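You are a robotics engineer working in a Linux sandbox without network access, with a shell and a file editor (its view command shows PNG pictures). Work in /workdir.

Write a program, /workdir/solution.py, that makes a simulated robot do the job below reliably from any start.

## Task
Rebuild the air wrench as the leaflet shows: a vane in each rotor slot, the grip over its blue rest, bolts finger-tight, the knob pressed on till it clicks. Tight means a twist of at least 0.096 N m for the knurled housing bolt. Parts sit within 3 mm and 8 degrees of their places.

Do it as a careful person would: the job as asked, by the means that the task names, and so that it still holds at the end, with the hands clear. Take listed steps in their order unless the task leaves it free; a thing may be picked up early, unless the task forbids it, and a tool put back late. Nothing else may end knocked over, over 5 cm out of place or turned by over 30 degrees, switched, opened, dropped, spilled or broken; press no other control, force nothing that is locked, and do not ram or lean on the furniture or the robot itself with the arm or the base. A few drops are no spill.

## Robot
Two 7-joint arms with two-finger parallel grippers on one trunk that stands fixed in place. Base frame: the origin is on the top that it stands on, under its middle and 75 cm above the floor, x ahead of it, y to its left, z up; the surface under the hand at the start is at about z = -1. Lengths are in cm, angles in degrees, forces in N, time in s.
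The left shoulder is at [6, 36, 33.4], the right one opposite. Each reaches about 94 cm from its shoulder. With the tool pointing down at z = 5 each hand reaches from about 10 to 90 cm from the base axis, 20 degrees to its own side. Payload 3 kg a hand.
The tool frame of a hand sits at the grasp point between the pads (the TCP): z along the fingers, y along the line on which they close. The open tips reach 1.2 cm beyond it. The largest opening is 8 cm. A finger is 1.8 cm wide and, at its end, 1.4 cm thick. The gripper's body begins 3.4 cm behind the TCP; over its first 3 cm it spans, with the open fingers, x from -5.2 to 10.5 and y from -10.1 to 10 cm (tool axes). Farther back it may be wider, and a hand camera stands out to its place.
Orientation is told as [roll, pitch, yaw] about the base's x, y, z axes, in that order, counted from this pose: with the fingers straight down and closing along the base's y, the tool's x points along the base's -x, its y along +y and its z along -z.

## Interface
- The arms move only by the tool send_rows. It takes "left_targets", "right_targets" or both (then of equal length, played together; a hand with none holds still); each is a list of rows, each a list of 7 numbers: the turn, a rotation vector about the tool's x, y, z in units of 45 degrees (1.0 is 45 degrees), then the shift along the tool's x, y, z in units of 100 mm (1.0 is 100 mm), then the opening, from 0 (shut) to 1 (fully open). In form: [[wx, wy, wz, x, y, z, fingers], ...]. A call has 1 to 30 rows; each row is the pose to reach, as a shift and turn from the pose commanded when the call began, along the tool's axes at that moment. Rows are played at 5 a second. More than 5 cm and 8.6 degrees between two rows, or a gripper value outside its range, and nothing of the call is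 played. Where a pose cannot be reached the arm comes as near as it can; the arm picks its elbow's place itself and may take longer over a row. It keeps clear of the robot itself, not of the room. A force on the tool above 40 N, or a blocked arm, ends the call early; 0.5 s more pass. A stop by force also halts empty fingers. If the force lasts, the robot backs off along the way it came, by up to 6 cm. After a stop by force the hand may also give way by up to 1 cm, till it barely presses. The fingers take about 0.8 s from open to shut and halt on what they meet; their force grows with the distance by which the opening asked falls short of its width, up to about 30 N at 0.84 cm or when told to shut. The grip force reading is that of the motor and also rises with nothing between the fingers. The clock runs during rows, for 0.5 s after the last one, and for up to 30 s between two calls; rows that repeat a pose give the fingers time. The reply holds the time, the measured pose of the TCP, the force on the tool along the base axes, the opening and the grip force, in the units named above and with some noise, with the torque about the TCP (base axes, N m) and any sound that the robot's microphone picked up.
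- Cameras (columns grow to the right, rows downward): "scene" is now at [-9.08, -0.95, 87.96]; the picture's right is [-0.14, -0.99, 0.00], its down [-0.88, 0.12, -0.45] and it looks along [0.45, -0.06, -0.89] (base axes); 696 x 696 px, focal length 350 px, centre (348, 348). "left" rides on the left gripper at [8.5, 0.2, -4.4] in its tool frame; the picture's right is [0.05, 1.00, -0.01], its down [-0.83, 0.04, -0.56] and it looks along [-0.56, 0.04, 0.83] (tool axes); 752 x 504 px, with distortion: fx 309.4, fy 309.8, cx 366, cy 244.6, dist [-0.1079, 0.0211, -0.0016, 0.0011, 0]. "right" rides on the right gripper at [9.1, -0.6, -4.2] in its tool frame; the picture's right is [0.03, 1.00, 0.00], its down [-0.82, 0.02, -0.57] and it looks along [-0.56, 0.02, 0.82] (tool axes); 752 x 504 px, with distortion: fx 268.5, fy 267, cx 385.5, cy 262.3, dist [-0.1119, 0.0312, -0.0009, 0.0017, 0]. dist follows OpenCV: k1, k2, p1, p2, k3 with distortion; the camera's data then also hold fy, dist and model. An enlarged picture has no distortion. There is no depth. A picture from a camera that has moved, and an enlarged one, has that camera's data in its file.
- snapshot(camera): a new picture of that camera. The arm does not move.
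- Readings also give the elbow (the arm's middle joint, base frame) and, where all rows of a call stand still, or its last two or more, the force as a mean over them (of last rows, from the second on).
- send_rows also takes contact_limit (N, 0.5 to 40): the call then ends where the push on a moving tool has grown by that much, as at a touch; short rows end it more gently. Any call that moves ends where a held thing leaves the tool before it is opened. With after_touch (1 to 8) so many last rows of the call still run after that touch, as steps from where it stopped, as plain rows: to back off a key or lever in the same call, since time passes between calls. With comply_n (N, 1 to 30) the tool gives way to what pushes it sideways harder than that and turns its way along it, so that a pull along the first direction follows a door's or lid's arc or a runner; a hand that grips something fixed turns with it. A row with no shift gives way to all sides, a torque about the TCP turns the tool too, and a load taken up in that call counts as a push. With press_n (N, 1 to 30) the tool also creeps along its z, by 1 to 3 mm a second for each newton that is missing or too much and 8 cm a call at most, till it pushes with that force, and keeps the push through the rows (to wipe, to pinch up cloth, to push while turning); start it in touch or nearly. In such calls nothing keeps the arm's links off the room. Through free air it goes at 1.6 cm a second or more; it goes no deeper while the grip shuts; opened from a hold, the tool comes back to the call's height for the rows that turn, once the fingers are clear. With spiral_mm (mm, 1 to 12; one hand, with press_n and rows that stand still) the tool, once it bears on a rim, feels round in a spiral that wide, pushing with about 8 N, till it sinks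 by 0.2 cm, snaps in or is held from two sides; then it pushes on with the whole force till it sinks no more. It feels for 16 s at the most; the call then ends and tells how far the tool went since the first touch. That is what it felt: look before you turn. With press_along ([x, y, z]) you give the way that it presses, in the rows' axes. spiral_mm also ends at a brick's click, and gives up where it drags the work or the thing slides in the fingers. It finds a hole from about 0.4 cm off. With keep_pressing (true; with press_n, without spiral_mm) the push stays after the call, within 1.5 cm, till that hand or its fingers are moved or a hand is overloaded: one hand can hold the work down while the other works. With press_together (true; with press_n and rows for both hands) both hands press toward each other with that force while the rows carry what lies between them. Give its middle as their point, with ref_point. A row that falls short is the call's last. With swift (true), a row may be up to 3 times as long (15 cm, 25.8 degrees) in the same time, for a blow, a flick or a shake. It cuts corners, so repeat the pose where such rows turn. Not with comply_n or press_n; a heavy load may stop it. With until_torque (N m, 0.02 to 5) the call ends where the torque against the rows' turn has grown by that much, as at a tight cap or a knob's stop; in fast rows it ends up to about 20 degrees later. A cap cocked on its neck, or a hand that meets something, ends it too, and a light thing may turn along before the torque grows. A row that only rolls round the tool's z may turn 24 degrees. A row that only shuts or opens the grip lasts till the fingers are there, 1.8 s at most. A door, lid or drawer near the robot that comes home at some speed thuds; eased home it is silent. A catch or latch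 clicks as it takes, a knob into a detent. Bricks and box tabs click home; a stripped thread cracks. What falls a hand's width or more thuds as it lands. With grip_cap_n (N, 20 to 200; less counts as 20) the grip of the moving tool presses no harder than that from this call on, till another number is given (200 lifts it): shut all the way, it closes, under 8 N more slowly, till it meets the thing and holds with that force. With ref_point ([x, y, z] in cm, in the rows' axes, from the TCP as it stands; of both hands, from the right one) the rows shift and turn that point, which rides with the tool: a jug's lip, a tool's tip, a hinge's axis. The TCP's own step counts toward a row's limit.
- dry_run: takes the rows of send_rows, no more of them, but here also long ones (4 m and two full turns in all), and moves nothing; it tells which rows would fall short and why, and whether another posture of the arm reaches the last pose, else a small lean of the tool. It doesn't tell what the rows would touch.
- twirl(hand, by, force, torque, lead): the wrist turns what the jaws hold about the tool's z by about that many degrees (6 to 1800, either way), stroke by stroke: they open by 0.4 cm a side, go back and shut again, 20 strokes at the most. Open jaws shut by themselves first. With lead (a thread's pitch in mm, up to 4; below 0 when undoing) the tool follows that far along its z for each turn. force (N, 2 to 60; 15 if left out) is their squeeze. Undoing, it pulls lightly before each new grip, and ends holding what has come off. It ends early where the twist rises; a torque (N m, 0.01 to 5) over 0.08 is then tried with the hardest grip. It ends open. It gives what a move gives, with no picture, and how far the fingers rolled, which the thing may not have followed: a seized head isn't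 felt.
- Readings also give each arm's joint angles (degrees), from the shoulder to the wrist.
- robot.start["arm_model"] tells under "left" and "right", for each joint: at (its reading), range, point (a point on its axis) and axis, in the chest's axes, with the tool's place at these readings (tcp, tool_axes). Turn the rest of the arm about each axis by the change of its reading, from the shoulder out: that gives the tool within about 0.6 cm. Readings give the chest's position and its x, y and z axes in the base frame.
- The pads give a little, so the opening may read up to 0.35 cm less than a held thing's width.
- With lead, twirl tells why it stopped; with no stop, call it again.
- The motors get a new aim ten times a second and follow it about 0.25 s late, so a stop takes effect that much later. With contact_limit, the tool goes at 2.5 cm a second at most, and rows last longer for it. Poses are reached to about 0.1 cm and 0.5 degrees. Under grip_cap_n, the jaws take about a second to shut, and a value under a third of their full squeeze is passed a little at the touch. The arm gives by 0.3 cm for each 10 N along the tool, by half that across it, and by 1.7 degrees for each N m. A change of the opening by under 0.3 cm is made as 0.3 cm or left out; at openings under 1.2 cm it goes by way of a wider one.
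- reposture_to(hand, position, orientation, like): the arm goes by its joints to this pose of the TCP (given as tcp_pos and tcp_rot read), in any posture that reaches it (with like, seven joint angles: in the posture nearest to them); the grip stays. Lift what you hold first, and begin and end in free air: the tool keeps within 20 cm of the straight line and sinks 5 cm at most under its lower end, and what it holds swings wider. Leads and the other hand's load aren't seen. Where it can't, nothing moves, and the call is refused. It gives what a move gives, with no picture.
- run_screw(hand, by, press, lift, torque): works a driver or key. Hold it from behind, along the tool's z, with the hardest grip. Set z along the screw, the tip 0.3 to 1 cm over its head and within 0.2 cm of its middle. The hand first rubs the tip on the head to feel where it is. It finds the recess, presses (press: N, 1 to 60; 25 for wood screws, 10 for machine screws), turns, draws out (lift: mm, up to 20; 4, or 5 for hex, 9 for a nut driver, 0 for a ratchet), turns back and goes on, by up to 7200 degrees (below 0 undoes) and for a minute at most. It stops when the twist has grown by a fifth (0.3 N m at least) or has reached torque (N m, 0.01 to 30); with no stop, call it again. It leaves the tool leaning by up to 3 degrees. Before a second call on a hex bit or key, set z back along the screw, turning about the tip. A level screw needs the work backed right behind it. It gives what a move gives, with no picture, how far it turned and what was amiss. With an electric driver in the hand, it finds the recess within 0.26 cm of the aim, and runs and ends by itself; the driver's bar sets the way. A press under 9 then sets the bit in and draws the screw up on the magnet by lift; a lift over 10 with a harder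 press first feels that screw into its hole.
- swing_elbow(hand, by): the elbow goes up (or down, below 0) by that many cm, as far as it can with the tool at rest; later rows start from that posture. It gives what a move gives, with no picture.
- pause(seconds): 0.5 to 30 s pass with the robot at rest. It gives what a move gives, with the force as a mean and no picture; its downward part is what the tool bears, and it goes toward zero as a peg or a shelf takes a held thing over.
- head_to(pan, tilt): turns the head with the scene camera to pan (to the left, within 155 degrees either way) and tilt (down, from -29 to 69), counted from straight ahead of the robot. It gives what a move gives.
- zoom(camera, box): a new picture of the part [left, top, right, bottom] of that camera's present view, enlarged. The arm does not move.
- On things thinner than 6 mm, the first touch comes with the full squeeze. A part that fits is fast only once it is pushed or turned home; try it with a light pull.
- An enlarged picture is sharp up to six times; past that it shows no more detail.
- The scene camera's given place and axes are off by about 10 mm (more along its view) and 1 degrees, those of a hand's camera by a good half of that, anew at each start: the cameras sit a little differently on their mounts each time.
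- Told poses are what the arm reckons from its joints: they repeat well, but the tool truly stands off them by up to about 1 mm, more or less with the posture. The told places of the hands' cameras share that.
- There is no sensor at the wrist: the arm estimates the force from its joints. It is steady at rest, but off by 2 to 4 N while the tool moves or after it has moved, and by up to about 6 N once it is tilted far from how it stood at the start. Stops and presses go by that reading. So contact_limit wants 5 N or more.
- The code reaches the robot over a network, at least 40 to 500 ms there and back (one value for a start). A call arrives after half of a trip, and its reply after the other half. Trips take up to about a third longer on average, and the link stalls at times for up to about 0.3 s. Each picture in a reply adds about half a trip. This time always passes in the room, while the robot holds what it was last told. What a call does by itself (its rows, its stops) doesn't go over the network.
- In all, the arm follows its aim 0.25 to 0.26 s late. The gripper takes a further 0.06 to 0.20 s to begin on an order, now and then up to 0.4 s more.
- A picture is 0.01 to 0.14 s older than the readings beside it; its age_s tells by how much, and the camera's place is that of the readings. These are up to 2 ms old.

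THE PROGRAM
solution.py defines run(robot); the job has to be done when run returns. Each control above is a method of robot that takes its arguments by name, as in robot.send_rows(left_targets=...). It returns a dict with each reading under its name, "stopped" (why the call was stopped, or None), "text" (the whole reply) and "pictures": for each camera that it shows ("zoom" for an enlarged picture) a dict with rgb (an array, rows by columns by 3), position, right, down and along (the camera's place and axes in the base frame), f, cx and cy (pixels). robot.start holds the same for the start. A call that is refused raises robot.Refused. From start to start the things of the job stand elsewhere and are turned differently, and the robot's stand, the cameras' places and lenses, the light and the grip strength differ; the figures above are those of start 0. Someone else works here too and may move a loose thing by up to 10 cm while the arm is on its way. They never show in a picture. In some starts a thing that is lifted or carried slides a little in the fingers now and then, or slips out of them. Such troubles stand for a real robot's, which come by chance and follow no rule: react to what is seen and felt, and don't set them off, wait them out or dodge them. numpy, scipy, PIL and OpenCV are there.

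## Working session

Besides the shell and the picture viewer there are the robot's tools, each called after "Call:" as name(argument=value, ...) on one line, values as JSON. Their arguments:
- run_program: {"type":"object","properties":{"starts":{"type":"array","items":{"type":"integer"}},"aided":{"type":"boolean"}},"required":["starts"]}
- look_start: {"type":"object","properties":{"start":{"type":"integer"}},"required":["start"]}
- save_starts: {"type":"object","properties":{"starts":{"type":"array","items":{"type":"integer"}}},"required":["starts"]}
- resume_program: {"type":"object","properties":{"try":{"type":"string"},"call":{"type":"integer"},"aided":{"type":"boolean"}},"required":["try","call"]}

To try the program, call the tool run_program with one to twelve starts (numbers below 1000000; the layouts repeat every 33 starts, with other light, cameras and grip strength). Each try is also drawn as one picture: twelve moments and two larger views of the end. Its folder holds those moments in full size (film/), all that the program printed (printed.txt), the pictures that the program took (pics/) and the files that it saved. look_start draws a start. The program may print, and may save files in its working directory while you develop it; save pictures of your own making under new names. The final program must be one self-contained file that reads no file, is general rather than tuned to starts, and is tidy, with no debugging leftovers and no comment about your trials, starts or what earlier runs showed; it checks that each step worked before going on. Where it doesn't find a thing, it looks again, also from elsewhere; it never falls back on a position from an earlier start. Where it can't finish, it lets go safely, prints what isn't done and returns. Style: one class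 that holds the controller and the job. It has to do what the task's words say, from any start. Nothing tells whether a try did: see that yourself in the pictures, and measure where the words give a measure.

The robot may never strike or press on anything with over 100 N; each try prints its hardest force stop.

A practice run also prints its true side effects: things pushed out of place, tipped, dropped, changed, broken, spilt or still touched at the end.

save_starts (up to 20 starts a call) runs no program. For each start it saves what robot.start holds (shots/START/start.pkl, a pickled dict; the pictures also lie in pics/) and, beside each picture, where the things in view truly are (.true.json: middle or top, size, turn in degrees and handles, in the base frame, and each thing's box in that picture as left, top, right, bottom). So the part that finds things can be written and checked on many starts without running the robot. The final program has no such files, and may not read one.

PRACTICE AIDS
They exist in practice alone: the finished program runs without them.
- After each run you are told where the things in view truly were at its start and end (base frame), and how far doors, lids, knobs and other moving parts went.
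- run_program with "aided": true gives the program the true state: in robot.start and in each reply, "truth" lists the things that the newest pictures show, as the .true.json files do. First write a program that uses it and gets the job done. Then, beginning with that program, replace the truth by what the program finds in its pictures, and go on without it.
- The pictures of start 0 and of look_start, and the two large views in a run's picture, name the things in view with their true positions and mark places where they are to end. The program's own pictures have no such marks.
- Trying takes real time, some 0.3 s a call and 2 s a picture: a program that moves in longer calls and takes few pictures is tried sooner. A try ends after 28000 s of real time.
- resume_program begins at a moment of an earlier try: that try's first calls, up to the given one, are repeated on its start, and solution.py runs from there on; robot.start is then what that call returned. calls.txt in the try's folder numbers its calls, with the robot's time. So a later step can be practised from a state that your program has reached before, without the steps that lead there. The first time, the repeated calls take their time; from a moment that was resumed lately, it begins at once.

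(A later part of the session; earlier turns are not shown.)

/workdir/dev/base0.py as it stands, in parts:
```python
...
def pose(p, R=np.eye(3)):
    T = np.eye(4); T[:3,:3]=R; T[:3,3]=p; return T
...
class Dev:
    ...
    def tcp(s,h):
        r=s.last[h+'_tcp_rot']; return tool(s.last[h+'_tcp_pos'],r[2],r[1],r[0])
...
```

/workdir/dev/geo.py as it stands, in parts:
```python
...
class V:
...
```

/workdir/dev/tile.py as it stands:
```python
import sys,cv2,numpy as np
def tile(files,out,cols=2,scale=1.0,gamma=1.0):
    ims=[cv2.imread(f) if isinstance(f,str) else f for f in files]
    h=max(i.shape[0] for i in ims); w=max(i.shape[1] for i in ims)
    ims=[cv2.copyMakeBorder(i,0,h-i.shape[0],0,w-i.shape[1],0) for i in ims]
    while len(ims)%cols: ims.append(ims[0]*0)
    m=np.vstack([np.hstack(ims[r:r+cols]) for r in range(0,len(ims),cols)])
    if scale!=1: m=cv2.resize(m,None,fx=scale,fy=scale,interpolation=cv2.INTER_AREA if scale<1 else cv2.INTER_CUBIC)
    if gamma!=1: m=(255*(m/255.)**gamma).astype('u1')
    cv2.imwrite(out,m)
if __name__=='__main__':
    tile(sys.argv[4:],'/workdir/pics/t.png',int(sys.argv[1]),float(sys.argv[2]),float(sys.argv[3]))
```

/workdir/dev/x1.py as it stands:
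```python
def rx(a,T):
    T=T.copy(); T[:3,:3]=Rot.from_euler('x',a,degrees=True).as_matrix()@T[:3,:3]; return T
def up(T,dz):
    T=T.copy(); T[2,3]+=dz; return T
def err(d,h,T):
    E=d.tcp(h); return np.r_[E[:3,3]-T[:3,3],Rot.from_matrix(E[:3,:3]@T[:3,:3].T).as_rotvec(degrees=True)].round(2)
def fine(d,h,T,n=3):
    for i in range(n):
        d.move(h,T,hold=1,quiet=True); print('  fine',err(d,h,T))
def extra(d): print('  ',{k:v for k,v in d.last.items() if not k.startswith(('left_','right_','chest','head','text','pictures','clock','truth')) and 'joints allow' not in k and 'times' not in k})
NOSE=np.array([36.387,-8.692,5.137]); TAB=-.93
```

Call:
run_program(starts=[0,1,2,3,4,5,6,7,8,9,10,11])

```text
start 0: the program ran to its end; ended at 48 s after 29 calls; force stops 0; side effects: none; picture: runs/007_start0/film.png
truly, at the start (base frame, cm): motor bearing middle [46.7, -7.4, -0.6], turned 27.0 degrees; brass front plate middle [11.9, 19.6, -0.6], turned 41.0 degrees; slotted rotor middle [16.6, -8.5, 3.1], turned -165.0 degrees; dark motor cylinder middle [33.9, 19.8, 1.2], turned 50.0 degrees; silver rear plate middle [44.1, -22.0, -0.2], turned -133.0 degrees; motor bearing middle [12.1, 3.9, -0.6], turned -154.0 degrees; teal wrench housing middle [46.3, -42.9, 1.8], turned 119.0 degrees; black back cover middle [29.1, 29.2, 0.3], turned -3.0 degrees; knurled housing bolt middle [25.1, -32.1, 3.9], turned -91.0 degrees; knurled housing bolt middle [25.1, -36.1, 3.9], turned -91.0 degrees; knurled housing bolt middle [25.0, -40.1, 3.9], turned -91.0 degrees; red power knob middle [46.8, 14.2, -0.2], turned 126.0 degrees; leaflet middle [64.3, -6.3, 11.9], turned -84.0 degrees
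truly, at the end (base frame, cm): motor bearing middle [46.7, -7.4, -0.6], turned 27.0 degrees; brass front plate middle [11.9, 19.6, -0.6], turned 41.0 degrees; slotted rotor middle [16.6, -8.5, 3.1], turned -165.0 degrees; dark motor cylinder middle [33.9, 19.8, 1.2], turned 50.0 degrees; rotor vane middle [24.6, 7.2, 1.8], turned -1.0 degrees; rotor vane middle [24.6, 3.7, 1.8], turned -1.0 degrees; rotor vane middle [24.5, 0.3, 1.8], turned -1.0 degrees; rotor vane middle [24.5, -3.2, 1.8], turned -1.0 degrees; rotor vane middle [24.4, -6.7, 1.8], turned -1.0 degrees; rotor vane middle [24.3, -10.2, 1.8], turned -1.0 degrees; silver rear plate middle [44.1, -22.0, -0.2], turned -133.0 degrees; motor bearing middle [12.1, 3.9, -0.6], turned -154.0 degrees; teal wrench housing middle [46.3, -42.9, 1.8], turned 119.0 degrees; black back cover middle [29.1, 29.2, 0.3], turned -3.0 degrees; knurled housing bolt middle [25.1, -32.1, 3.9], turned -91.0 degrees; knurled housing bolt middle [25.1, -36.1, 3.9], turned -91.0 degrees

start 1: the program ran to its end; ended at 12 s after 11 calls; force stops 0; side effects: none; picture: runs/007_start1/film.png
truly, at the start (base frame, cm): motor bearing middle [30.3, -10.4, -0.3], turned -54.0 degrees; brass front plate middle [41.6, 20.3, -0.3], turned 170.0 degrees; slotted rotor middle [7.1, -15.0, 3.3], turned -62.0 degrees; dark motor cylinder middle [30.5, 41.0, 1.5], turned 57.0 degrees; silver rear plate middle [45.8, 26.2, 0.1], turned -166.0 degrees; motor bearing middle [14.5, -2.1, -0.3], turned 107.0 degrees; teal wrench housing middle [35.7, -25.5, 2.6], turned -93.0 degrees; black back cover middle [19.4, -42.7, 0.6], turned 41.0 degrees; knurled housing bolt middle [24.2, -26.4, 4.2], turned -97.0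 degrees; knurled housing bolt middle [23.7, -30.3, 4.2], turned -97.0 degrees; knurled housing bolt middle [23.3, -34.3, 4.2], turned -97.0 degrees; red power knob middle [44.2, -6.4, 0.1], turned -109.0 degrees; leaflet middle [62.2, -0.4, 13.6], turned -100.0 degrees
truly, at the end (base frame, cm): motor bearing middle [30.3, -10.4, -0.3], turned -54.0 degrees; brass front plate middle [41.6, 20.3, -0.3], turned 170.0 degrees; slotted rotor middle [7.1, -15.0, 3.3], turned -62.0 degrees; dark motor cylinder middle [30.5, 41.0, 1.5], turned 57.0 degrees; silver rear plate middle [45.8, 26.2, 0.1], turned -166.0 degrees; motor bearing middle [14.5, -2.1, -0.3], turned 107.0 degrees; teal wrench housing middle [35.7, -25.5, 2.6], turned -93.0 degrees; black back cover middle [19.4, -42.7, 0.6], turned 41.0 degrees; knurled housing bolt middle [24.2, -26.4, 4.2], turned -97.0 degrees; knurled housing bolt middle [23.7, -30.3, 4.2], turned -97.0 degrees; knurled housing bolt middle [23.3, -34.3, 4.2], turned -97.0 degrees; red power knob middle [44.2, -6.4, 0.1], turned -109.0 degrees

start 2: the program ran to its end; ended at 12 s after 11 calls; force stops 0; side effects: none; picture: runs/007_start2/film.png
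truly, at the start (base frame, cm): motor bearing middle [40.2, 21.3, -0.3], turned 28.0 degrees; brass front plate middle [45.7, -4.0, -0.3], turned 62.0 degrees; dark motor cylinder middle [47.7, 14.7, 1.5], turned 158.0 degrees; silver rear plate middle [32.1, 29.1, 0.1], turned -164.0 degrees; motor bearing middle [31.9, 6.3, -0.3], turned -123.0 degrees; teal wrench housing middle [36.0, -35.9, 2.6], turned -101.0 degrees; black back cover middle [46.8, -36.3, 0.6], turned 158.0 degrees; knurled housing bolt middle [28.2, -38.7, 4.2], turned -86.0 degrees; knurled housing bolt middle [28.5, -42.7, 4.2], turned -86.0 degrees; knurled housing bolt middle [28.8, -46.7, 4.2], turned -86.0 degrees; red power knob middle [13.5, 12.9, 0.1], turned 110.0 degrees; leaflet middle [64.0, -5.4, 13.5], turned -86.0 degrees
truly, at the end (base frame, cm): motor bearing middle [40.2, 21.3, -0.3], turned 28.0 degrees; dowel pin middle [27.8, -34.7, 2.6], turned -86.0 degrees; brass front plate middle [45.7, -4.0, -0.3], turned 62.0 degrees; dark motor cylinder middle [47.7, 14.7, 1.5], turned 158.0 degrees; silver rear plate middle [32.1, 29.1, 0.1], turned -164.0 degrees; motor bearing middle [31.9, 6.3, -0.3], turned -123.0 degrees; teal wrench housing middle [36.0, -35.9, 2.6], turned -101.0 degrees; black back cover middle [46.8, -36.3, 0.6], turned 158.0 degrees; knurled housing bolt middle [28.2, -38.7, 4.2], turned -86.0 degrees; knurled housing bolt middle [28.5, -42.7, 4.2], turned -86.0 degrees; knurled housing bolt middle [28.8, -46.7, 4.2], turned -86.0 degrees; red power knob middle [13.5, 12.9, 0.1], turned 110.0 degrees

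start 3: the program ran to its end; ended at 13 s after 11 calls; force stops 0; side effects: none; picture: runs/007_start3/film.png
truly, at the start (base frame, cm): motor bearing middle [29.0, 23.2, -0.4], turned -46.0 degrees; brass front plate middle [28.6, 36.6, -0.4], turned 57.0 degrees; slotted rotor middle [27.6, -1.1, 3.3], turned -30.0 degrees; dark motor cylinder middle [41.3, 24.5, 1.4], turned 147.0 degrees; silver rear plate middle [46.2, -14.3, 0.0], turned 74.0 degrees; motor bearing middle [10.2, 15.5, -0.4], turned -30.0 degrees; teal wrench housing middle [31.7, -24.3, 2.0], turned 93.0 degrees; black back cover middle [44.7, 8.9, 0.5], turned 72.0 degrees; knurled housing bolt middle [22.2, -17.4, 4.1], turned -93.0 degrees; knurled housing bolt middle [22.0, -21.4, 4.1], turned -93.0 degrees; knurled housing bolt middle [21.8, -25.4, 4.1], turned -93.0 degrees; red power knob middle [42.1, 53.9, 0.0], turned -165.0 degrees; leaflet middle [61.9, 16.2, 12.1], turned -88.0 degrees
truly, at the end (base frame, cm): motor bearing middle [29.0, 23.2, -0.4], turned -46.0 degrees; brass front plate middle [28.6, 36.6, -0.4], turned 57.0 degrees; slotted rotor middle [27.6, -1.1, 3.3], turned -30.0 degrees; dark motor cylinder middle [41.3, 24.5, 1.4], turned 147.0 degrees; silver rear plate middle [46.2, -14.3, 0.0], turned 74.0 degrees; motor bearing middle [10.2, 15.5, -0.4], turned -30.0 degrees; teal wrench housing middle [31.7, -24.3, 2.0], turned 93.0 degrees; black back cover middle [44.7, 8.9, 0.5], turned 72.0 degrees; knurled housing bolt middle [22.2, -17.4, 4.1], turned -93.0 degrees; knurled housing bolt middle [22.0, -21.4, 4.1], turned -93.0 degrees; knurled housing bolt middle [21.8, -25.4, 4.1], turned -93.0 degrees; red power knob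 middle [42.1, 53.9, 0.0], turned -165.0 degrees

start 4: the program ran to its end; ended at 12 s after 11 calls; force stops 0; side effects: none; picture: runs/007_start4/film.png
truly, at the start (base frame, cm): motor bearing middle [19.6, 14.8, 0.0], turned 13.0 degrees; brass front plate middle [33.3, 29.9, 0.0], turned 168.0 degrees; slotted rotor middle [47.7, -23.1, 3.6], turned 26.0 degrees; dark motor cylinder middle [19.0, 27.3, 1.8], turned 43.0 degrees; silver rear plate middle [44.6, -3.5, 0.4], turned 34.0 degrees; motor bearing middle [45.7, 9.3, 0.0], turned 80.0 degrees; teal wrench housing middle [37.7, -35.3, 2.9], turned -55.0 degrees; black back cover middle [47.2, -12.6, 0.9], turned 175.0 degrees; knurled housing bolt middle [25.0, -34.5, 4.5], turned -87.0 degrees; knurled housing bolt middle [25.3, -38.5, 4.5], turned -87.0 degrees; knurled housing bolt middle [25.5, -42.5, 4.5], turned -87.0 degrees; red power knob middle [39.8, 13.1, 0.4], turned 165.0 degrees; leaflet middle [60.8, 6.5, 12.5], turned -85.0 degrees
truly, at the end (base frame, cm): motor bearing middle [19.6, 14.8, 0.0], turned 13.0 degrees; brass front plate middle [33.3, 29.9, 0.0], turned 168.0 degrees; slotted rotor middle [47.7, -23.1, 3.6], turned 26.0 degrees; dark motor cylinder middle [19.0, 27.3, 1.8], turned 43.0 degrees; silver rear plate middle [44.6, -3.5, 0.4], turned 34.0 degrees; motor bearing middle [45.7, 9.3, 0.0], turned 80.0 degrees; teal wrench housing middle [37.7, -35.3, 2.9], turned -55.0 degrees; black back cover middle [47.2, -12.6, 0.9], turned 175.0 degrees; knurled housing bolt middle [25.0, -34.5, 4.5], turned -87.0 degrees; knurled housing bolt middle [25.3, -38.5, 4.5], turned -87.0 degrees; red power knob middle [39.8, 13.1, 0.4],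 turned 165.0 degrees

start 5: the program ran to its end; ended at 15 s after 11 calls; force stops 0; side effects: none; picture: runs/007_start5/film.png
truly, at the start (base frame, cm): motor bearing middle [13.5, 6.0, -0.5], turned -5.0 degrees; brass front plate middle [30.4, -10.1, -0.5], turned 8.0 degrees; slotted rotor middle [43.2, 16.7, 3.2], turned 178.0 degrees; dark motor cylinder middle [32.3, 32.5, 1.3], turned -61.0 degrees; silver rear plate middle [45.7, -8.9, -0.1], turned 35.0 degrees; motor bearing middle [4.2, 17.9, -0.5], turned -68.0 degrees; teal wrench housing middle [31.6, -31.9, 1.9], turned -70.0 degrees; black back cover middle [28.9, 48.0, 0.4], turned -30.0 degrees; knurled housing bolt middle [22.1, -23.4, 4.0], turned -88.0 degrees; knurled housing bolt middle [22.2, -27.4, 4.0], turned -88.0 degrees; knurled housing bolt middle [22.4, -31.4, 4.0], turned -88.0 degrees; red power knob middle [42.2, 6.3, -0.1], turned 107.0 degrees; leaflet middle [60.8, 14.0, 12.5], turned -87.0 degrees
truly, at the end (base frame, cm): motor bearing middle [13.5, 6.0, -0.5], turned -5.0 degrees; brass front plate middle [30.4, -10.1, -0.5], turned 8.0 degrees; slotted rotor middle [43.2, 16.7, 3.2], turned 178.0 degrees; dark motor cylinder middle [32.3, 32.5, 1.3], turned -61.0 degrees; silver rear plate middle [45.7, -8.9, -0.1], turned 35.0 degrees; motor bearing middle [4.2, 17.9, -0.5], turned -68.0 degrees; teal wrench housing middle [31.6, -31.9, 1.9], turned -70.0 degrees; black back cover middle [28.9, 48.0, 0.4], turned -30.0 degrees; knurled housing bolt middle [22.1, -23.4, 4.0], turned -88.0 degrees; knurled housing bolt middle [22.2, -27.4, 4.0], turned -88.0 degrees; knurled housing bolt middle [22.4, -31.4, 4.0], turned -88.0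 degrees; red power knob middle [42.2, 6.3, -0.1], turned 107.0 degrees

start 6: the program ran to its end; ended at 13 s after 11 calls; force stops 0; side effects: none; picture: runs/007_start6/film.png
truly, at the start (base frame, cm): motor bearing middle [39.6, 10.4, -0.1], turned 158.0 degrees; brass front plate middle [31.3, 7.8, -0.1], turned 162.0 degrees; slotted rotor middle [52.4, -27.7, 3.6], turned -136.0 degrees; dark motor cylinder middle [47.8, -11.4, 1.7], turned 141.0 degrees; silver rear plate middle [30.6, 24.1, 0.3], turned -65.0 degrees; motor bearing middle [20.6, 27.8, -0.1], turned -11.0 degrees; teal wrench housing middle [37.3, -29.4, 2.8], turned -76.0 degrees; black back cover middle [52.3, -41.0, 0.8], turned 97.0 degrees; knurled housing bolt middle [27.5, -33.8, 4.4], turned -83.0 degrees; knurled housing bolt middle [27.9, -37.8, 4.4], turned -83.0 degrees; knurled housing bolt middle [28.4, -41.8, 4.4], turned -83.0 degrees; red power knob middle [41.9, 1.9, 0.3], turned 146.0 degrees; leaflet middle [62.7, -0.2, 12.1], turned -77.0 degrees
truly, at the end (base frame, cm): motor bearing middle [39.6, 10.4, -0.1], turned 158.0 degrees; brass front plate middle [31.3, 7.8, -0.1], turned 162.0 degrees; slotted rotor middle [52.4, -27.7, 3.6], turned -136.0 degrees; dark motor cylinder middle [47.8, -11.4, 1.7], turned 141.0 degrees; silver rear plate middle [30.6, 24.1, 0.3], turned -65.0 degrees; motor bearing middle [20.6, 27.8, -0.1], turned -11.0 degrees; teal wrench housing middle [37.3, -29.4, 2.8], turned -76.0 degrees; black back cover middle [52.3, -41.0, 0.8], turned 97.0 degrees; knurled housing bolt middle [27.5, -33.8, 4.4], turned -83.0 degrees; knurled housing bolt middle [27.9, -37.8, 4.4], turned -83.0 degrees;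 knurled housing bolt middle [28.4, -41.8, 4.4], turned -83.0 degrees; red power knob middle [41.9, 1.9, 0.3], turned 146.0 degrees

start 7: the program ran to its end; ended at 13 s after 11 calls; force stops 0; side effects: none; picture: runs/007_start7/film.png
truly, at the start (base frame, cm): motor bearing middle [45.0, 12.1, -0.2], turned -85.0 degrees; brass front plate middle [36.5, 18.1, -0.2], turned 70.0 degrees; slotted rotor middle [29.8, -13.5, 1.4], turned 6.0 degrees; dark motor cylinder middle [32.4, 8.1, 1.6], turned -28.0 degrees; rotor vane middle [26.4, -11.7, 2.2], turned 6.0 degrees; silver rear plate middle [26.3, 16.4, 0.2], turned 22.0 degrees; motor bearing middle [13.7, 24.8, -0.2], turned 126.0 degrees; teal wrench housing middle [39.9, -41.3, 2.2], turned -100.0 degrees; black back cover middle [55.8, -30.4, 0.7], turned 68.0 degrees; knurled housing bolt middle [29.6, -33.4, 4.3], turned -84.0 degrees; knurled housing bolt middle [30.1, -37.2, 4.3], turned -84.0 degrees; knurled housing bolt middle [30.6, -41.0, 4.3], turned -84.0 degrees; red power knob middle [28.5, -3.1, 0.2], turned -135.0 degrees; leaflet middle [66.7, -0.2, 13.0], turned -86.0 degrees
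truly, at the end (base frame, cm): motor bearing middle [45.0, 12.1, -0.2], turned -85.0 degrees; brass front plate middle [36.5, 18.1, -0.2], turned 70.0 degrees; slotted rotor middle [29.8, -13.5, 1.4], turned 6.0 degrees; dark motor cylinder middle [32.4, 8.1, 1.6], turned -28.0 degrees; rotor vane middle [26.4, -11.7, 2.2], turned 6.0 degrees; silver rear plate middle [26.3, 16.4, 0.2], turned 22.0 degrees; motor bearing middle [13.7, 24.8, -0.2], turned 126.0 degrees; teal wrench housing middle [39.9, -41.3, 2.2], turned -100.0 degrees; black back cover middle [55.8, -30.4, 0.7], turned 68.0 degrees; knurled housing bolt middle [29.6, -33.4, 4.3], turned -84.0 degrees; knurled housing bolt middle [30.1, -37.2, 4.3], turned -84.0 degrees; knurled housing bolt middle [30.6, -41.0, 4.3], turned -84.0 degrees; red power knob middle [28.5, -3.1, 0.2], turned -135.0 degrees

start 8: the program ran to its end; ended at 13 s after 11 calls; force stops 0; side effects: none; picture: runs/007_start8/film.png
truly, at the start (base frame, cm): motor bearing middle [29.3, 23.6, -0.1], turned -22.0 degrees; brass front plate middle [17.8, 25.9, -0.1], turned -122.0 degrees; slotted rotor middle [29.0, -7.4, 1.5], turned 74.0 degrees; dark motor cylinder middle [40.7, 12.0, 1.7], turned 81.0 degrees; silver rear plate middle [11.2, 9.2, 0.3], turned 98.0 degrees; motor bearing middle [42.5, 19.4, -0.1], turned -105.0 degrees; teal wrench housing middle [30.4, -24.1, 2.7], turned -87.0 degrees; black back cover middle [37.9, -5.7, 0.8], turned -140.0 degrees; knurled housing bolt middle [20.0, -22.0, 4.4], turned -86.0 degrees; knurled housing bolt middle [20.3, -26.0, 4.4], turned -86.0 degrees; knurled housing bolt middle [20.6, -30.0, 4.4], turned -86.0 degrees; red power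 knob middle [27.3, 34.0, 0.3], turned -106.0 degrees; leaflet middle [57.0, 11.7, 13.4], turned -86.0 degrees
truly, at the end (base frame, cm): motor bearing middle [29.3, 23.6, -0.1], turned -22.0 degrees; brass front plate middle [17.8, 25.9, -0.1], turned -122.0 degrees; slotted rotor middle [29.0, -7.4, 1.5], turned 74.0 degrees; dark motor cylinder middle [40.7, 12.0, 1.7], turned 81.0 degrees; silver rear plate middle [11.2, 9.2, 0.3], turned 98.0 degrees; motor bearing middle [42.5, 19.4, -0.1], turned -105.0 degrees; teal wrench housing middle [30.4, -24.1, 2.7], turned -87.0 degrees; black back cover middle [37.9, -5.7, 0.8], turned -140.0 degrees; knurled housing bolt middle [20.0, -22.0, 4.4], turned -86.0 degrees; knurled housing bolt middle [20.3, -26.0, 4.4], turned -86.0 degrees; knurled housing bolt middle [20.6, -30.0, 4.4], turned -86.0 degrees; red power knob middle [27.3, 34.0, 0.3], turned -106.0 degrees

start 9: the program ran to its end; ended at 11 s after 11 calls; force stops 0; side effects: none; picture: runs/007_start9/film.png
truly, at the start (base frame, cm): motor bearing middle [43.6, 7.6, 0.4], turned -84.0 degrees; brass front plate middle [43.3, -0.8, 0.4], turned 132.0 degrees; slotted rotor middle [20.7, -31.2, 4.0], turned 125.0 degrees; dark motor cylinder middle [35.8, 16.0, 2.2], turned 59.0 degrees; silver rear plate middle [23.5, 7.4, 0.8], turned 115.0 degrees; motor bearing middle [10.7, 18.0, 0.4], turned 148.0 degrees; teal wrench housing middle [45.9, -43.2, 3.3], turned -48.0 degrees; black back cover middle [49.3, -22.2, 1.3], turned -29.0 degrees; knurled housing bolt middle [29.6, -44.4, 4.9], turned -83.0 degrees; knurled housing bolt middle [30.0, -48.4, 4.9], turned -83.0 degrees; knurled housing bolt middle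 [30.5, -52.4, 4.9], turned -83.0 degrees; red power knob middle [39.9, 21.8, 0.8], turned 160.0 degrees; leaflet middle [65.2, -13.7, 13.8], turned -86.0 degrees
truly, at the end (base frame, cm): motor bearing middle [43.6, 7.6, 0.4], turned -84.0 degrees; dowel pin middle [28.9, -40.4, 3.3], turned -83.0 degrees; brass front plate middle [43.3, -0.8, 0.4], turned 132.0 degrees; slotted rotor middle [20.7, -31.2, 4.0], turned 125.0 degrees; dark motor cylinder middle [35.8, 16.0, 2.2], turned 59.0 degrees; silver rear plate middle [23.5, 7.4, 0.8], turned 115.0 degrees; motor bearing middle [10.7, 18.0, 0.4], turned 148.0 degrees; teal wrench housing middle [45.9, -43.2, 3.3], turned -48.0 degrees; black back cover middle [49.3, -22.2, 1.3], turned -29.0 degrees; knurled housing bolt middle [29.6, -44.4, 4.9], turned -83.0 degrees; knurled housing bolt middle [30.0, -48.4, 4.9], turned -83.0 degrees; knurled housing bolt middle [30.5, -52.4, 4.9], turned -83.0 degrees; red power knob middle [39.9, 21.8, 0.8], turned 160.0 degrees

start 10: the program ran to its end; ended at 13 s after 11 calls; force stops 0; side effects: none; picture: runs/007_start10/film.png
truly, at the start (base frame, cm): motor bearing middle [12.1, -12.4, -0.1], turned -53.0 degrees; brass front plate middle [42.7, 35.3, -0.1], turned 54.0 degrees; slotted rotor middle [30.2, -17.4, 3.6], turned 94.0 degrees; dark motor cylinder middle [29.1, 16.0, 1.7], turned -147.0 degrees; silver rear plate middle [32.1, 9.4, 0.3], turned 174.0 degrees; motor bearing middle [12.5, 17.4, -0.1], turned -121.0 degrees; teal wrench housing middle [34.7, -42.0, 2.3], turned -82.0 degrees; black back cover middle [55.6, -38.6, 0.8], turned 124.0 degrees; knurled housing bolt middle [25.8, -38.3, 4.4], turned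 -89.0 degrees; knurled housing bolt middle [25.8, -42.3, 4.4], turned -89.0 degrees; knurled housing bolt middle [25.9, -46.3, 4.4], turned -89.0 degrees; red power knob middle [24.6, 31.0, 0.3], turned 101.0 degrees; leaflet middle [65.9, -13.5, 11.9], turned -87.0 degrees
truly, at the end (base frame, cm): motor bearing middle [12.1, -12.4, -0.1], turned -53.0 degrees; dowel pin middle [25.6, -34.3, 2.8], turned -89.0 degrees; brass front plate middle [42.7, 35.3, -0.1], turned 54.0 degrees; slotted rotor middle [30.2, -17.4, 3.6], turned 94.0 degrees; dark motor cylinder middle [29.1, 16.0, 1.7], turned -147.0 degrees; silver rear plate middle [32.1, 9.4, 0.3], turned 174.0 degrees; motor bearing middle [12.5, 17.4, -0.1], turned -121.0 degrees; teal wrench housing middle [34.7, -42.0, 2.3], turned -82.0 degrees; black back cover middle [55.6, -38.6, 0.8], turned 124.0 degrees; knurled housing bolt middle [25.8, -38.3, 4.4], turned -89.0 degrees; red power knob middle [24.6, 31.0, 0.3], turned 101.0 degrees

start 11: the program ran to its end; ended at 12 s after 11 calls; force stops 0; side effects: none; picture: runs/007_start11/film.png
truly, at the start (base frame, cm): motor bearing middle [32.6, 33.7, -0.1], turned -116.0 degrees; brass front plate middle [38.2, 23.0, -0.1], turned -178.0 degrees; slotted rotor middle [29.4, -14.9, 3.5], turned 7.0 degrees; dark motor cylinder middle [48.0, 20.8, 1.7], turned 113.0 degrees; silver rear plate middle [55.9, -25.2, 0.3], turned 114.0 degrees; motor bearing middle [44.4, 35.7, -0.1], turned 109.0 degrees; teal wrench housing middle [40.4, -31.2, 2.2], turned 88.0 degrees; black back cover middle [25.6, 42.6, 0.8], turned 51.0 degrees; knurled housing bolt middle [23.8, -20.4, 4.4], turned -93.0 degrees; knurled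 housing bolt middle [23.6, -24.4, 4.4], turned -93.0 degrees; knurled housing bolt middle [23.4, -28.4, 4.4], turned -93.0 degrees; red power knob middle [29.8, 24.0, 0.3], turned 95.0 degrees; leaflet middle [65.6, 9.8, 12.8], turned -94.0 degrees
truly, at the end (base frame, cm): motor bearing middle [32.6, 33.7, -0.1], turned -116.0 degrees; brass front plate middle [38.2, 23.0, -0.1], turned -178.0 degrees; slotted rotor middle [29.4, -14.9, 3.5], turned 7.0 degrees; dark motor cylinder middle [48.0, 20.8, 1.7], turned 113.0 degrees; silver rear plate middle [55.9, -25.2, 0.3], turned 114.0 degrees; motor bearing middle [44.4, 35.7, -0.1], turned 109.0 degrees; teal wrench housing middle [40.4, -31.2, 2.2], turned 88.0 degrees; black back cover middle [25.6, 42.6, 0.8], turned 51.0 degrees; knurled housing bolt middle [23.8, -20.4, 4.4], turned -93.0 degrees; knurled housing bolt middle [23.6, -24.4, 4.4], turned -93.0 degrees; knurled housing bolt middle [23.4, -28.4, 4.4], turned -93.0 degrees; red power knob middle [29.8, 24.0, 0.3], turned 95.0 degrees
```

```bash
cd /workdir
grep -E "^[abc\[]" runs/007_start0/log.txt | tr -s ' ' | paste - - - ; cat > dev/st.py <<'EOF'
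from geo import *
from tile import tile
def stitch(i,F=1500):
    W,H=int(1.54*F),int(.72*F); cx,cy=W/2,.33*F; acc=np.zeros((H,W,3),'f4'); wt=np.zeros((H,W,1),'f4')
    for j in range(2):
        for k in range(4):
            v=V(f'../runs/007_start{i}/t{j}{k}'); s=F/v.f; M=np.array([[s,0,cx-s*v.c[0]],[0,s,cy-s*v.c[1]]])
            r=np.minimum(np.arange(696),np.arange(696)[::-1])+.1; w=np.outer(r,r).astype('f4')
            w=cv2.warpAffine(w,M,(W,H))[...,None]; acc+=cv2.warpAffine(v.bgr,M,(W,H))*w; wt+=w
    v.bgr=(acc/(wt+1e-6)).astype('u1'); v.f=F; v.c=np.array([cx,cy]); return v
if __name__=='__main__':
    tile([stitch(2).bgr[:,300:2100],stitch(7).bgr[:,300:2100]],'../pics/t.png',1,.8,.8)
EOF
cd dev; python3 st.py
```

```text
[]	a [-0.05 0.17 0.22 -0.1 -0.04 0.17]	b [-0.08 -0.04 -0.04 0.01 -0.13 0.18]
c [ 0.03 0. -0.01 0.31 -0.11 -0.07]	a [ 0.02 0.01 0.01 -0.08 0.13 -0.2 ]	b [ 0.02 -0.03 0.01 -0.08 0.13 0.2 ]
c [-0. 0.09 0. -0.08 0.13 0.2 ]	a [-0.08 -0.06 0. 0.21 -0.37 -0.17]	b [ 0.02 0.02 0.01 0.23 0.23 -0.27]
c [ 0.02 0.04 -0.07 -0.31 -0.24 0.26]	a [-0. -0.05 0.04 -0.08 0.1 -0.05]	b [-0.03 0.07 0.04 -0.08 0.1 -0.05]
c [ 0.02 -0.05 0.03 0.02 0.1 -0.05]	a [ 0.01 0. -0.03 0.31 -0.09 0.04]	b [-0.07 0.03 0.03 -0.19 -0.08 0.13]
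c [ 0.04 -0.03 -0.06 -0.19 -0.08 0.13]	a [ 0.07 0.03 0.1 0.19 0.27 -0.29]	b [-0.06 -0.06 -0.03 0.21 -0.24 0.13]
c [ 0.05 -0. 0.02 -0.14 0.12 -0.08]		
```

View /workdir/pics/t.png

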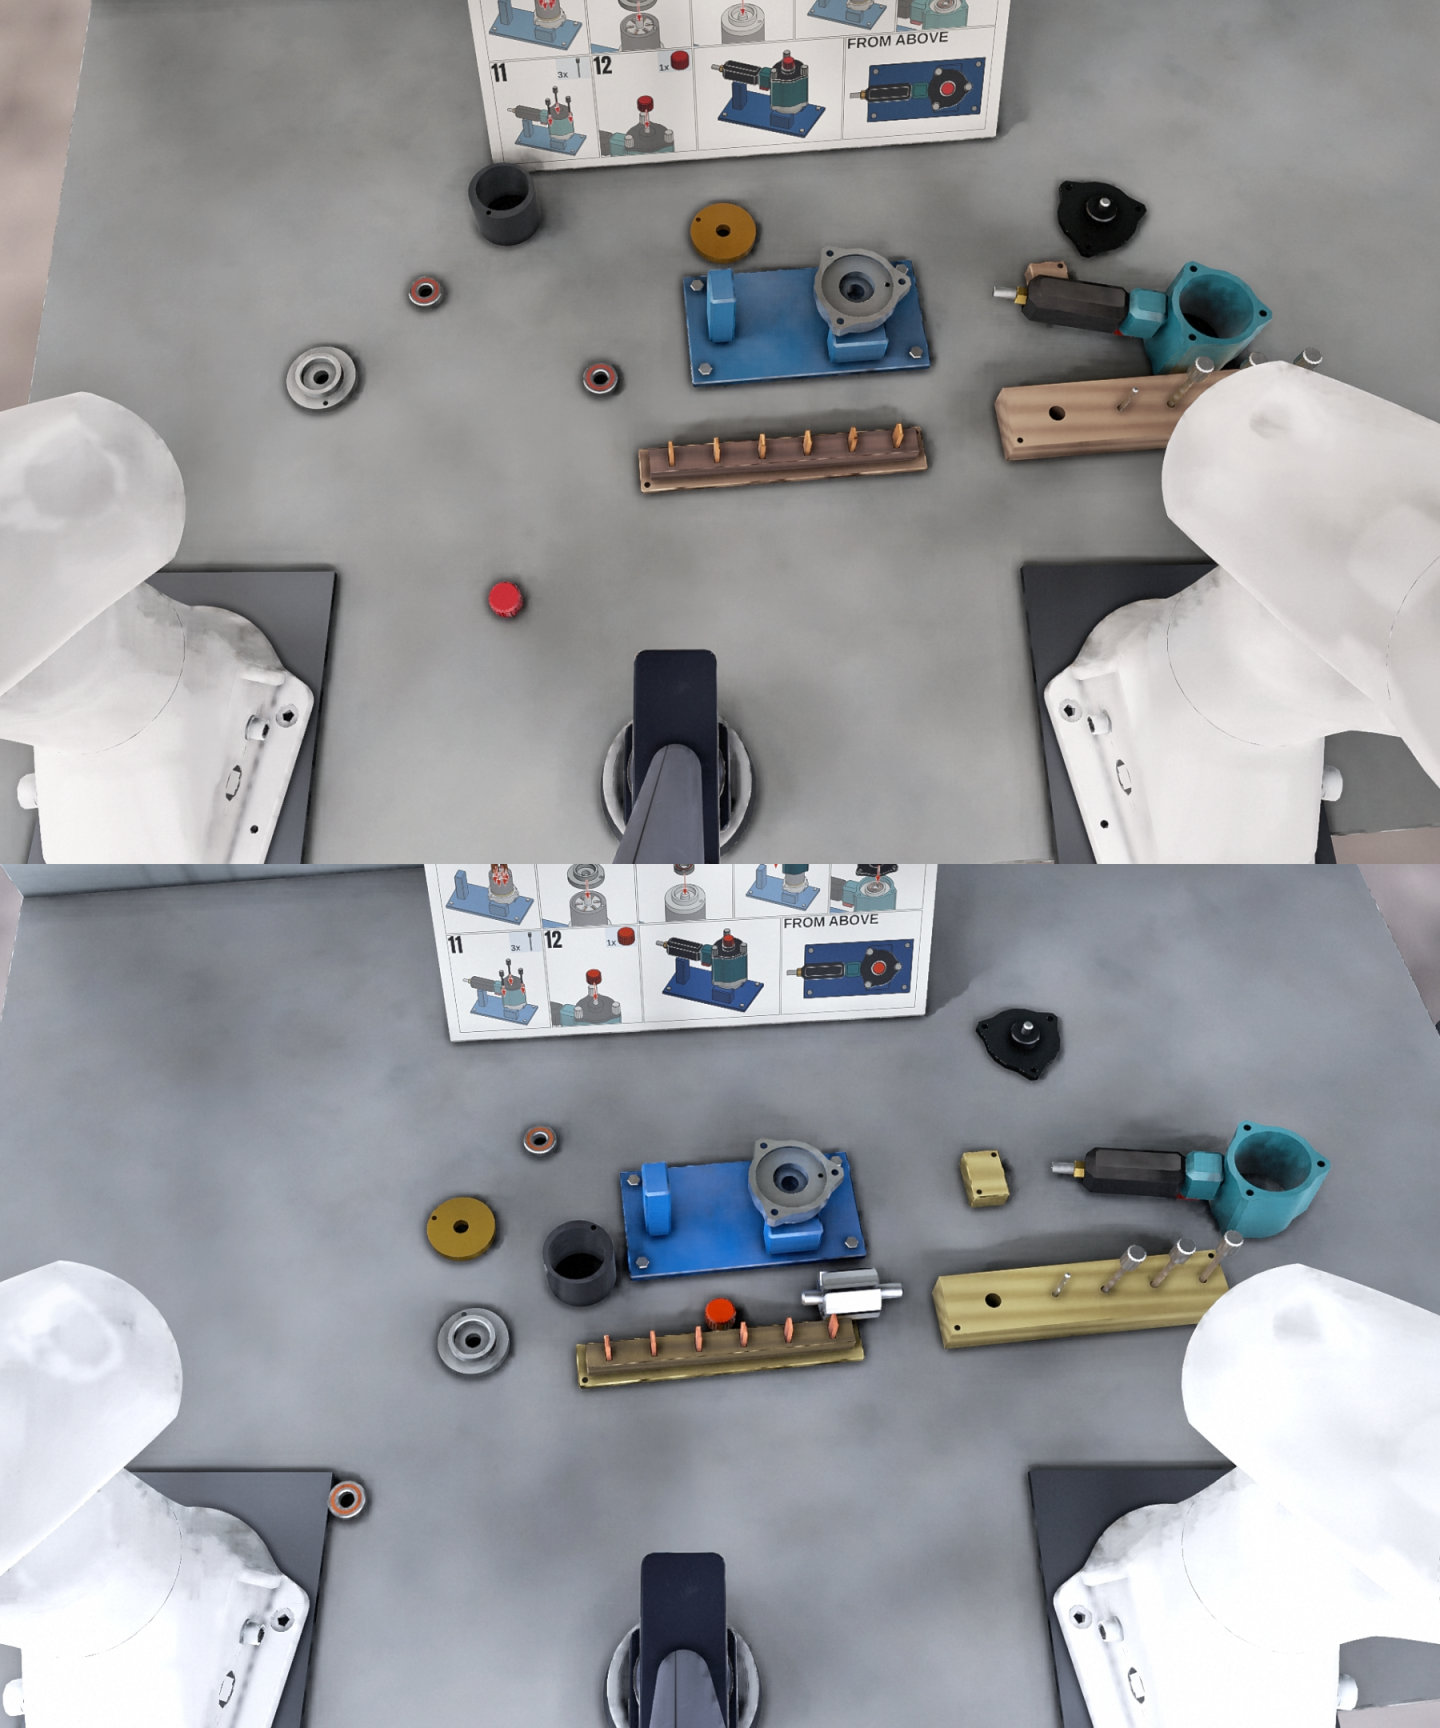

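```bash
cd /workdir; cat dev/base0.py dev/x1.py > solution.py; cat >> solution.py <<'EOF'
def run(robot):
    d=Dev(robot); h='right'; C=d.tcp(h); out=[]
    def send(tag,Ts,**kw):
        nonlocal C
        rows=[]
        for T in Ts:
            D=np.linalg.inv(C)@T
            rows.append([*map(float,Rot.from_matrix(D[:3,:3]).as_rotvec(degrees=True)/45),*map(float,D[:3,3]/10),1.0])
        d.last=robot.send_rows(right_targets=rows,**kw); C=Ts[-1]
        out.append(f"{tag} {d.last['right_tcp_pos']} {err(d,h,C)}")
    def sh(x=0,y=0,z=0,r=(0,0,0)):
        return pose(C[:3,3]+[x,y,z],Rot.from_rotvec(r,degrees=True).as_matrix()@C[:3,:3])
    for i in range(10): send('y.03',[sh(y=.03)])
    for i in range(6): send('z-.23',[sh(z=-.23)])
    for i in range(6): send('z-.23y.03',[sh(z=-.23,y=.03)])
    for i in range(6): send('r.15',[sh(r=(0,0,.15))])
    for i in range(4): send('x-2',[sh(x=-2.017),sh(x=-2.017)])
    for i in range(4): send('r5',[sh(r=(1,2,5))]*2)
    for i in range(4): send('z-.23',[sh(z=-.23)])
    for i in range(4): send('cl',[sh(z=-.23)],contact_limit=8)
    for i in range(3): send('comply',[sh(z=-.23)],comply_n=5)
    open('log.txt','w').write('\n'.join(out))
EOF
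```

```text
(no output)
```

Call:
run_program(starts=[0])

```text
start 0: the program ran to its end; ended at 55 s after 47 calls; force stops 0; side effects: none; picture: runs/008_start0/film.png
truly, at the start (base frame, cm): motor bearing middle [46.7, -7.4, -0.6], turned 27.0 degrees; brass front plate middle [11.9, 19.6, -0.6], turned 41.0 degrees; slotted rotor middle [16.6, -8.5, 3.1], turned -165.0 degrees; dark motor cylinder middle [33.9, 19.8, 1.2], turned 50.0 degrees; silver rear plate middle [44.1, -22.0, -0.2], turned -133.0 degrees; motor bearing middle [12.1, 3.9, -0.6], turned -154.0 degrees; teal wrench housing middle [46.3, -42.9, 1.8], turned 119.0 degrees; black back cover middle [29.1, 29.2, 0.3], turned -3.0 degrees; knurled housing bolt middle [25.1, -32.1, 3.9], turned -91.0 degrees; knurled housing bolt middle [25.1, -36.1, 3.9], turned -91.0 degrees; knurled housing bolt middle [25.0, -40.1, 3.9], turned -91.0 degrees; red power knob middle [46.8, 14.2, -0.2], turned 126.0 degrees; leaflet middle [64.3, -6.3, 11.9], turned -84.0 degrees
truly, at the end (base frame, cm): motor bearing middle [46.7, -7.4, -0.6], turned 27.0 degrees; dowel pin middle [22.1, -27.4, 2.3], turned -106.0 degrees; brass front plate middle [11.9, 19.6, -0.6], turned 41.0 degrees; slotted rotor middle [16.6, -8.5, 3.1], turned -165.0 degrees; dark motor cylinder middle [33.9, 19.8, 1.2], turned 50.0 degrees; rotor vane middle [24.6, 7.2, 1.8], turned -1.0 degrees; rotor vane middle [24.6, 3.7, 1.8], turned -1.0 degrees; rotor vane middle [24.5, 0.3, 1.8], turned -1.0 degrees; rotor vane middle [24.5, -3.2, 1.8], turned -1.0 degrees; rotor vane middle [24.4, -6.7, 1.8], turned -1.0 degrees; rotor vane middle [24.3, -10.2, 1.8], turned -1.0 degrees; silver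 rear plate middle [44.1, -22.0, -0.2], turned -133.0 degrees; motor bearing middle [12.1, 3.9, -0.6], turned -154.0 degrees; teal wrench housing middle [46.3, -42.9, 1.8], turned 119.0 degrees; black back cover middle [29.1, 29.2, 0.3], turned -3.0 degrees; knurled housing bolt middle [25.1, -32.1, 3.9], turned -91.0 degrees
```

```bash
cd /workdir; cat runs/008_start0/log.txt | tr -s ' '
```

```text
y.03 [50.79, -31.87, 32.68] [ 0. -0.03 0. 0. 0. 0. ]
y.03 [50.79, -31.87, 32.68] [ 0. -0.06 0. 0. 0. 0. ]
y.03 [50.82, -31.77, 32.66] [ 0.03 0.01 -0.02 0. 0. 0. ]
y.03 [50.82, -31.77, 32.67] [ 0.03 -0.02 -0.01 0. 0. 0. ]
y.03 [50.81, -31.77, 32.66] [ 0.02 -0.05 -0.02 0. 0. 0. ]
y.03 [50.83, -31.66, 32.68] [0.04 0.03 0. 0. 0. 0. ]
y.03 [50.83, -31.67, 32.68] [ 0.04 -0.01 0. 0. 0. 0. ]
y.03 [50.83, -31.67, 32.68] [ 0.04 -0.04 0. 0. 0. 0. ]
y.03 [50.85, -31.55, 32.66] [ 0.06 0.05 -0.02 0. 0. 0. ]
y.03 [50.84, -31.56, 32.66] [ 0.05 0.01 -0.02 0. 0. 0. ]
z-.23 [50.86, -31.58, 32.45] [ 0.07 -0.01 0. 0. 0. 0. ]
z-.23 [50.85, -31.59, 32.24] [ 0.06 -0.02 0.02 0. 0. 0. ]
z-.23 [50.82, -31.58, 32.03] [ 0.03 -0.01 0.04 0. 0. 0. ]
z-.23 [50.84, -31.59, 31.78] [ 0.05 -0.02 0.02 0. 0. 0. ]
z-.23 [50.85, -31.59, 31.61] [ 0.06 -0.02 0.08 0. 0. 0. ]
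z-.23 [50.83, -31.59, 31.33] [ 0.04 -0.02 0.03 0. 0. 0. ]
z-.23y.03 [50.77, -31.57, 31.03] [-0.02 -0.03 -0.04 0. 0. 0. ]
z-.23y.03 [50.78, -31.47, 30.84] [-0.01 0.04 -0. 0. 0. 0. ]
z-.23y.03 [50.79, -31.47, 30.59] [ 0. 0.01 -0.02 0. 0. 0. ]
z-.23y.03 [50.74, -31.49, 30.39] [-0.05 -0.04 0.01 0. 0. 0. ]
z-.23y.03 [50.79, -31.36, 30.16] [0. 0.06 0.01 0. 0. 0. ]
z-.23y.03 [50.79, -31.37, 29.92] [0. 0.02 0. 0. 0. 0. ]
r.15 [50.8, -31.37, 29.94] [ 0.01 0.02 0.02 0. 0. -0.15]
r.15 [50.8, -31.37, 29.94] [ 0.01 0.02 0.02 0. 0. -0.3 ]
r.15 [50.8, -31.37, 29.93] [0.01 0.02 0.01 0. 0. 0.05]
r.15 [50.8, -31.37, 29.93] [ 0.01 0.02 0.01 0. 0. -0.1 ]
r.15 [50.8, -31.37, 29.93] [ 0.01 0.02 0.01 0. 0. -0.25]
r.15 [50.8, -31.38, 29.93] [0.01 0.01 0.01 0. 0. 0.1 ]
x-2 [48.75, -31.38, 29.94] [-0.02 0.01 0.02 0. 0. 0.1 ]
x-2 [46.73, -31.39, 29.9] [-0.03 -0. -0.02 0. 0. 0.1 ]
x-2 [44.7, -31.38, 29.9] [-0.04 0.01 -0.02 0. 0. 0.1 ]
x-2 [42.72, -31.36, 29.94] [-0. 0.03 0.02 0. 0. 0.1 ]
r5 [42.71, -31.39, 29.91] [-0.01 -0. -0.01 0.08 0.07 -0.02]
r5 [42.75, -31.4, 29.96] [ 0.03 -0.01 0.04 -0.11 0.01 -0.08]
r5 [42.68, -31.4, 29.91] [-0.04 -0.01 -0.01 0.05 0.04 -0.11]
r5 [42.71, -31.4, 29.91] [-0.01 -0.01 -0.01 0.16 0.01 -0.2 ]
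z-.23 [42.73, -31.42, 29.71] [ 0.01 -0.03 0.02 0.16 0.01 -0.2 ]
z-.23 [42.73, -31.43, 29.48] [ 0.01 -0.04 0.02 0.16 0.01 -0.2 ]
z-.23 [42.72, -31.44, 29.24] [-0. -0.05 0.01 0.16 0.01 -0.2 ]
z-.23 [42.72, -31.43, 28.98] [-0. -0.04 -0.02 0.13 0.1 -0.2 ]
cl [42.72, -31.43, 28.77] [-0. -0.04 0. 0.16 0.01 -0.2 ]
cl [42.73, -31.43, 28.52] [ 0.01 -0.04 -0.02 0.16 0.01 -0.2 ]
cl [42.74, -31.39, 28.34] [ 0.02 -0. 0.03 0.16 0.01 -0.2 ]
cl [42.74, -31.42, 28.1] [ 0.02 -0.03 0.02 0.16 0.01 -0.2 ]
comply [42.75, -31.41, 27.83] [ 0.03 -0.02 -0.02 0.16 0.01 -0.2 ]
comply [42.74, -31.44, 27.61] [ 0.02 -0.05 -0.01 0.16 0.01 -0.2 ]
comply [42.73, -31.45, 27.41] [ 0.01 -0.06 0.02 0.16 0.01 -0.2 ]
```

```bash
cd /workdir; python3 - <<'EOF'
s=open('solution.py').read()
a=s.index("    for i in range(10): send('y.03'"); b=s.index("    open('log.txt'")
s=s[:a]+'''    for i in range(9): send('loop y.03',[sh(.3,.3,.3),sh(y=.03)])
    for i in range(9):
        B=sh(y=.03); send('',[sh(.3,.3,.3)]); out.pop(); send('two y.03',[B])
    for i in range(6): send('loop r.15',[sh(r=(1,1,1)),sh(r=(0,0,.15))])
    for i in range(6):
        B=sh(r=(0,0,.15)); send('',[sh(r=(1,1,1))]); out.pop(); send('two r.15',[B])
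    for i in range(5): send('r8',[sh(r=(0,0,8))]); out.pop()
    for i in range(8): send('yaw40 y.03',[sh(y=.03)])
'''+s[b:]
open('solution.py','w').write(s)
EOF
```

```text
(no output)
```

Call:
run_program(starts=[0])

```text
start 0: the program ran to its end; ended at 68 s after 58 calls; force stops 0; side effects: none; picture: runs/009_start0/film.png
truly, at the start (base frame, cm): motor bearing middle [46.7, -7.4, -0.6], turned 27.0 degrees; brass front plate middle [11.9, 19.6, -0.6], turned 41.0 degrees; slotted rotor middle [16.6, -8.5, 3.1], turned -165.0 degrees; dark motor cylinder middle [33.9, 19.8, 1.2], turned 50.0 degrees; silver rear plate middle [44.1, -22.0, -0.2], turned -133.0 degrees; motor bearing middle [12.1, 3.9, -0.6], turned -154.0 degrees; teal wrench housing middle [46.3, -42.9, 1.8], turned 119.0 degrees; black back cover middle [29.1, 29.2, 0.3], turned -3.0 degrees; knurled housing bolt middle [25.1, -32.1, 3.9], turned -91.0 degrees; knurled housing bolt middle [25.1, -36.1, 3.9], turned -91.0 degrees; knurled housing bolt middle [25.0, -40.1, 3.9], turned -91.0 degrees; red power knob middle [46.8, 14.2, -0.2], turned 126.0 degrees; leaflet middle [64.3, -6.3, 11.9], turned -84.0 degrees
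truly, at the end (base frame, cm): motor bearing middle [46.7, -7.4, -0.6], turned 27.0 degrees; brass front plate middle [11.9, 19.6, -0.6], turned 41.0 degrees; slotted rotor middle [16.6, -8.5, 3.1], turned -165.0 degrees; dark motor cylinder middle [33.9, 19.8, 1.2], turned 50.0 degrees; rotor vane middle [24.6, 7.2, 1.8], turned -1.0 degrees; rotor vane middle [24.6, 3.7, 1.8], turned -1.0 degrees; rotor vane middle [24.5, 0.3, 1.8], turned -1.0 degrees; rotor vane middle [24.5, -3.2, 1.8], turned -1.0 degrees; rotor vane middle [24.4, -6.7, 1.8], turned -1.0 degrees; rotor vane middle [24.3, -10.2, 1.8], turned -1.0 degrees; silver rear plate middle [44.1, -22.0, -0.2], turned -133.0 degrees; motor bearing middle [12.1, 3.9, -0.6], turned -154.0 degrees; teal wrench housing middle [46.3, -42.9, 1.8], turned 119.0 degrees; black back cover middle [29.1, 29.2, 0.3], turned -3.0 degrees; knurled housing bolt middle [25.1, -32.1, 3.9], turned -91.0 degrees; knurled housing bolt middle [25.1, -36.1, 3.9], turned -91.0 degrees
```

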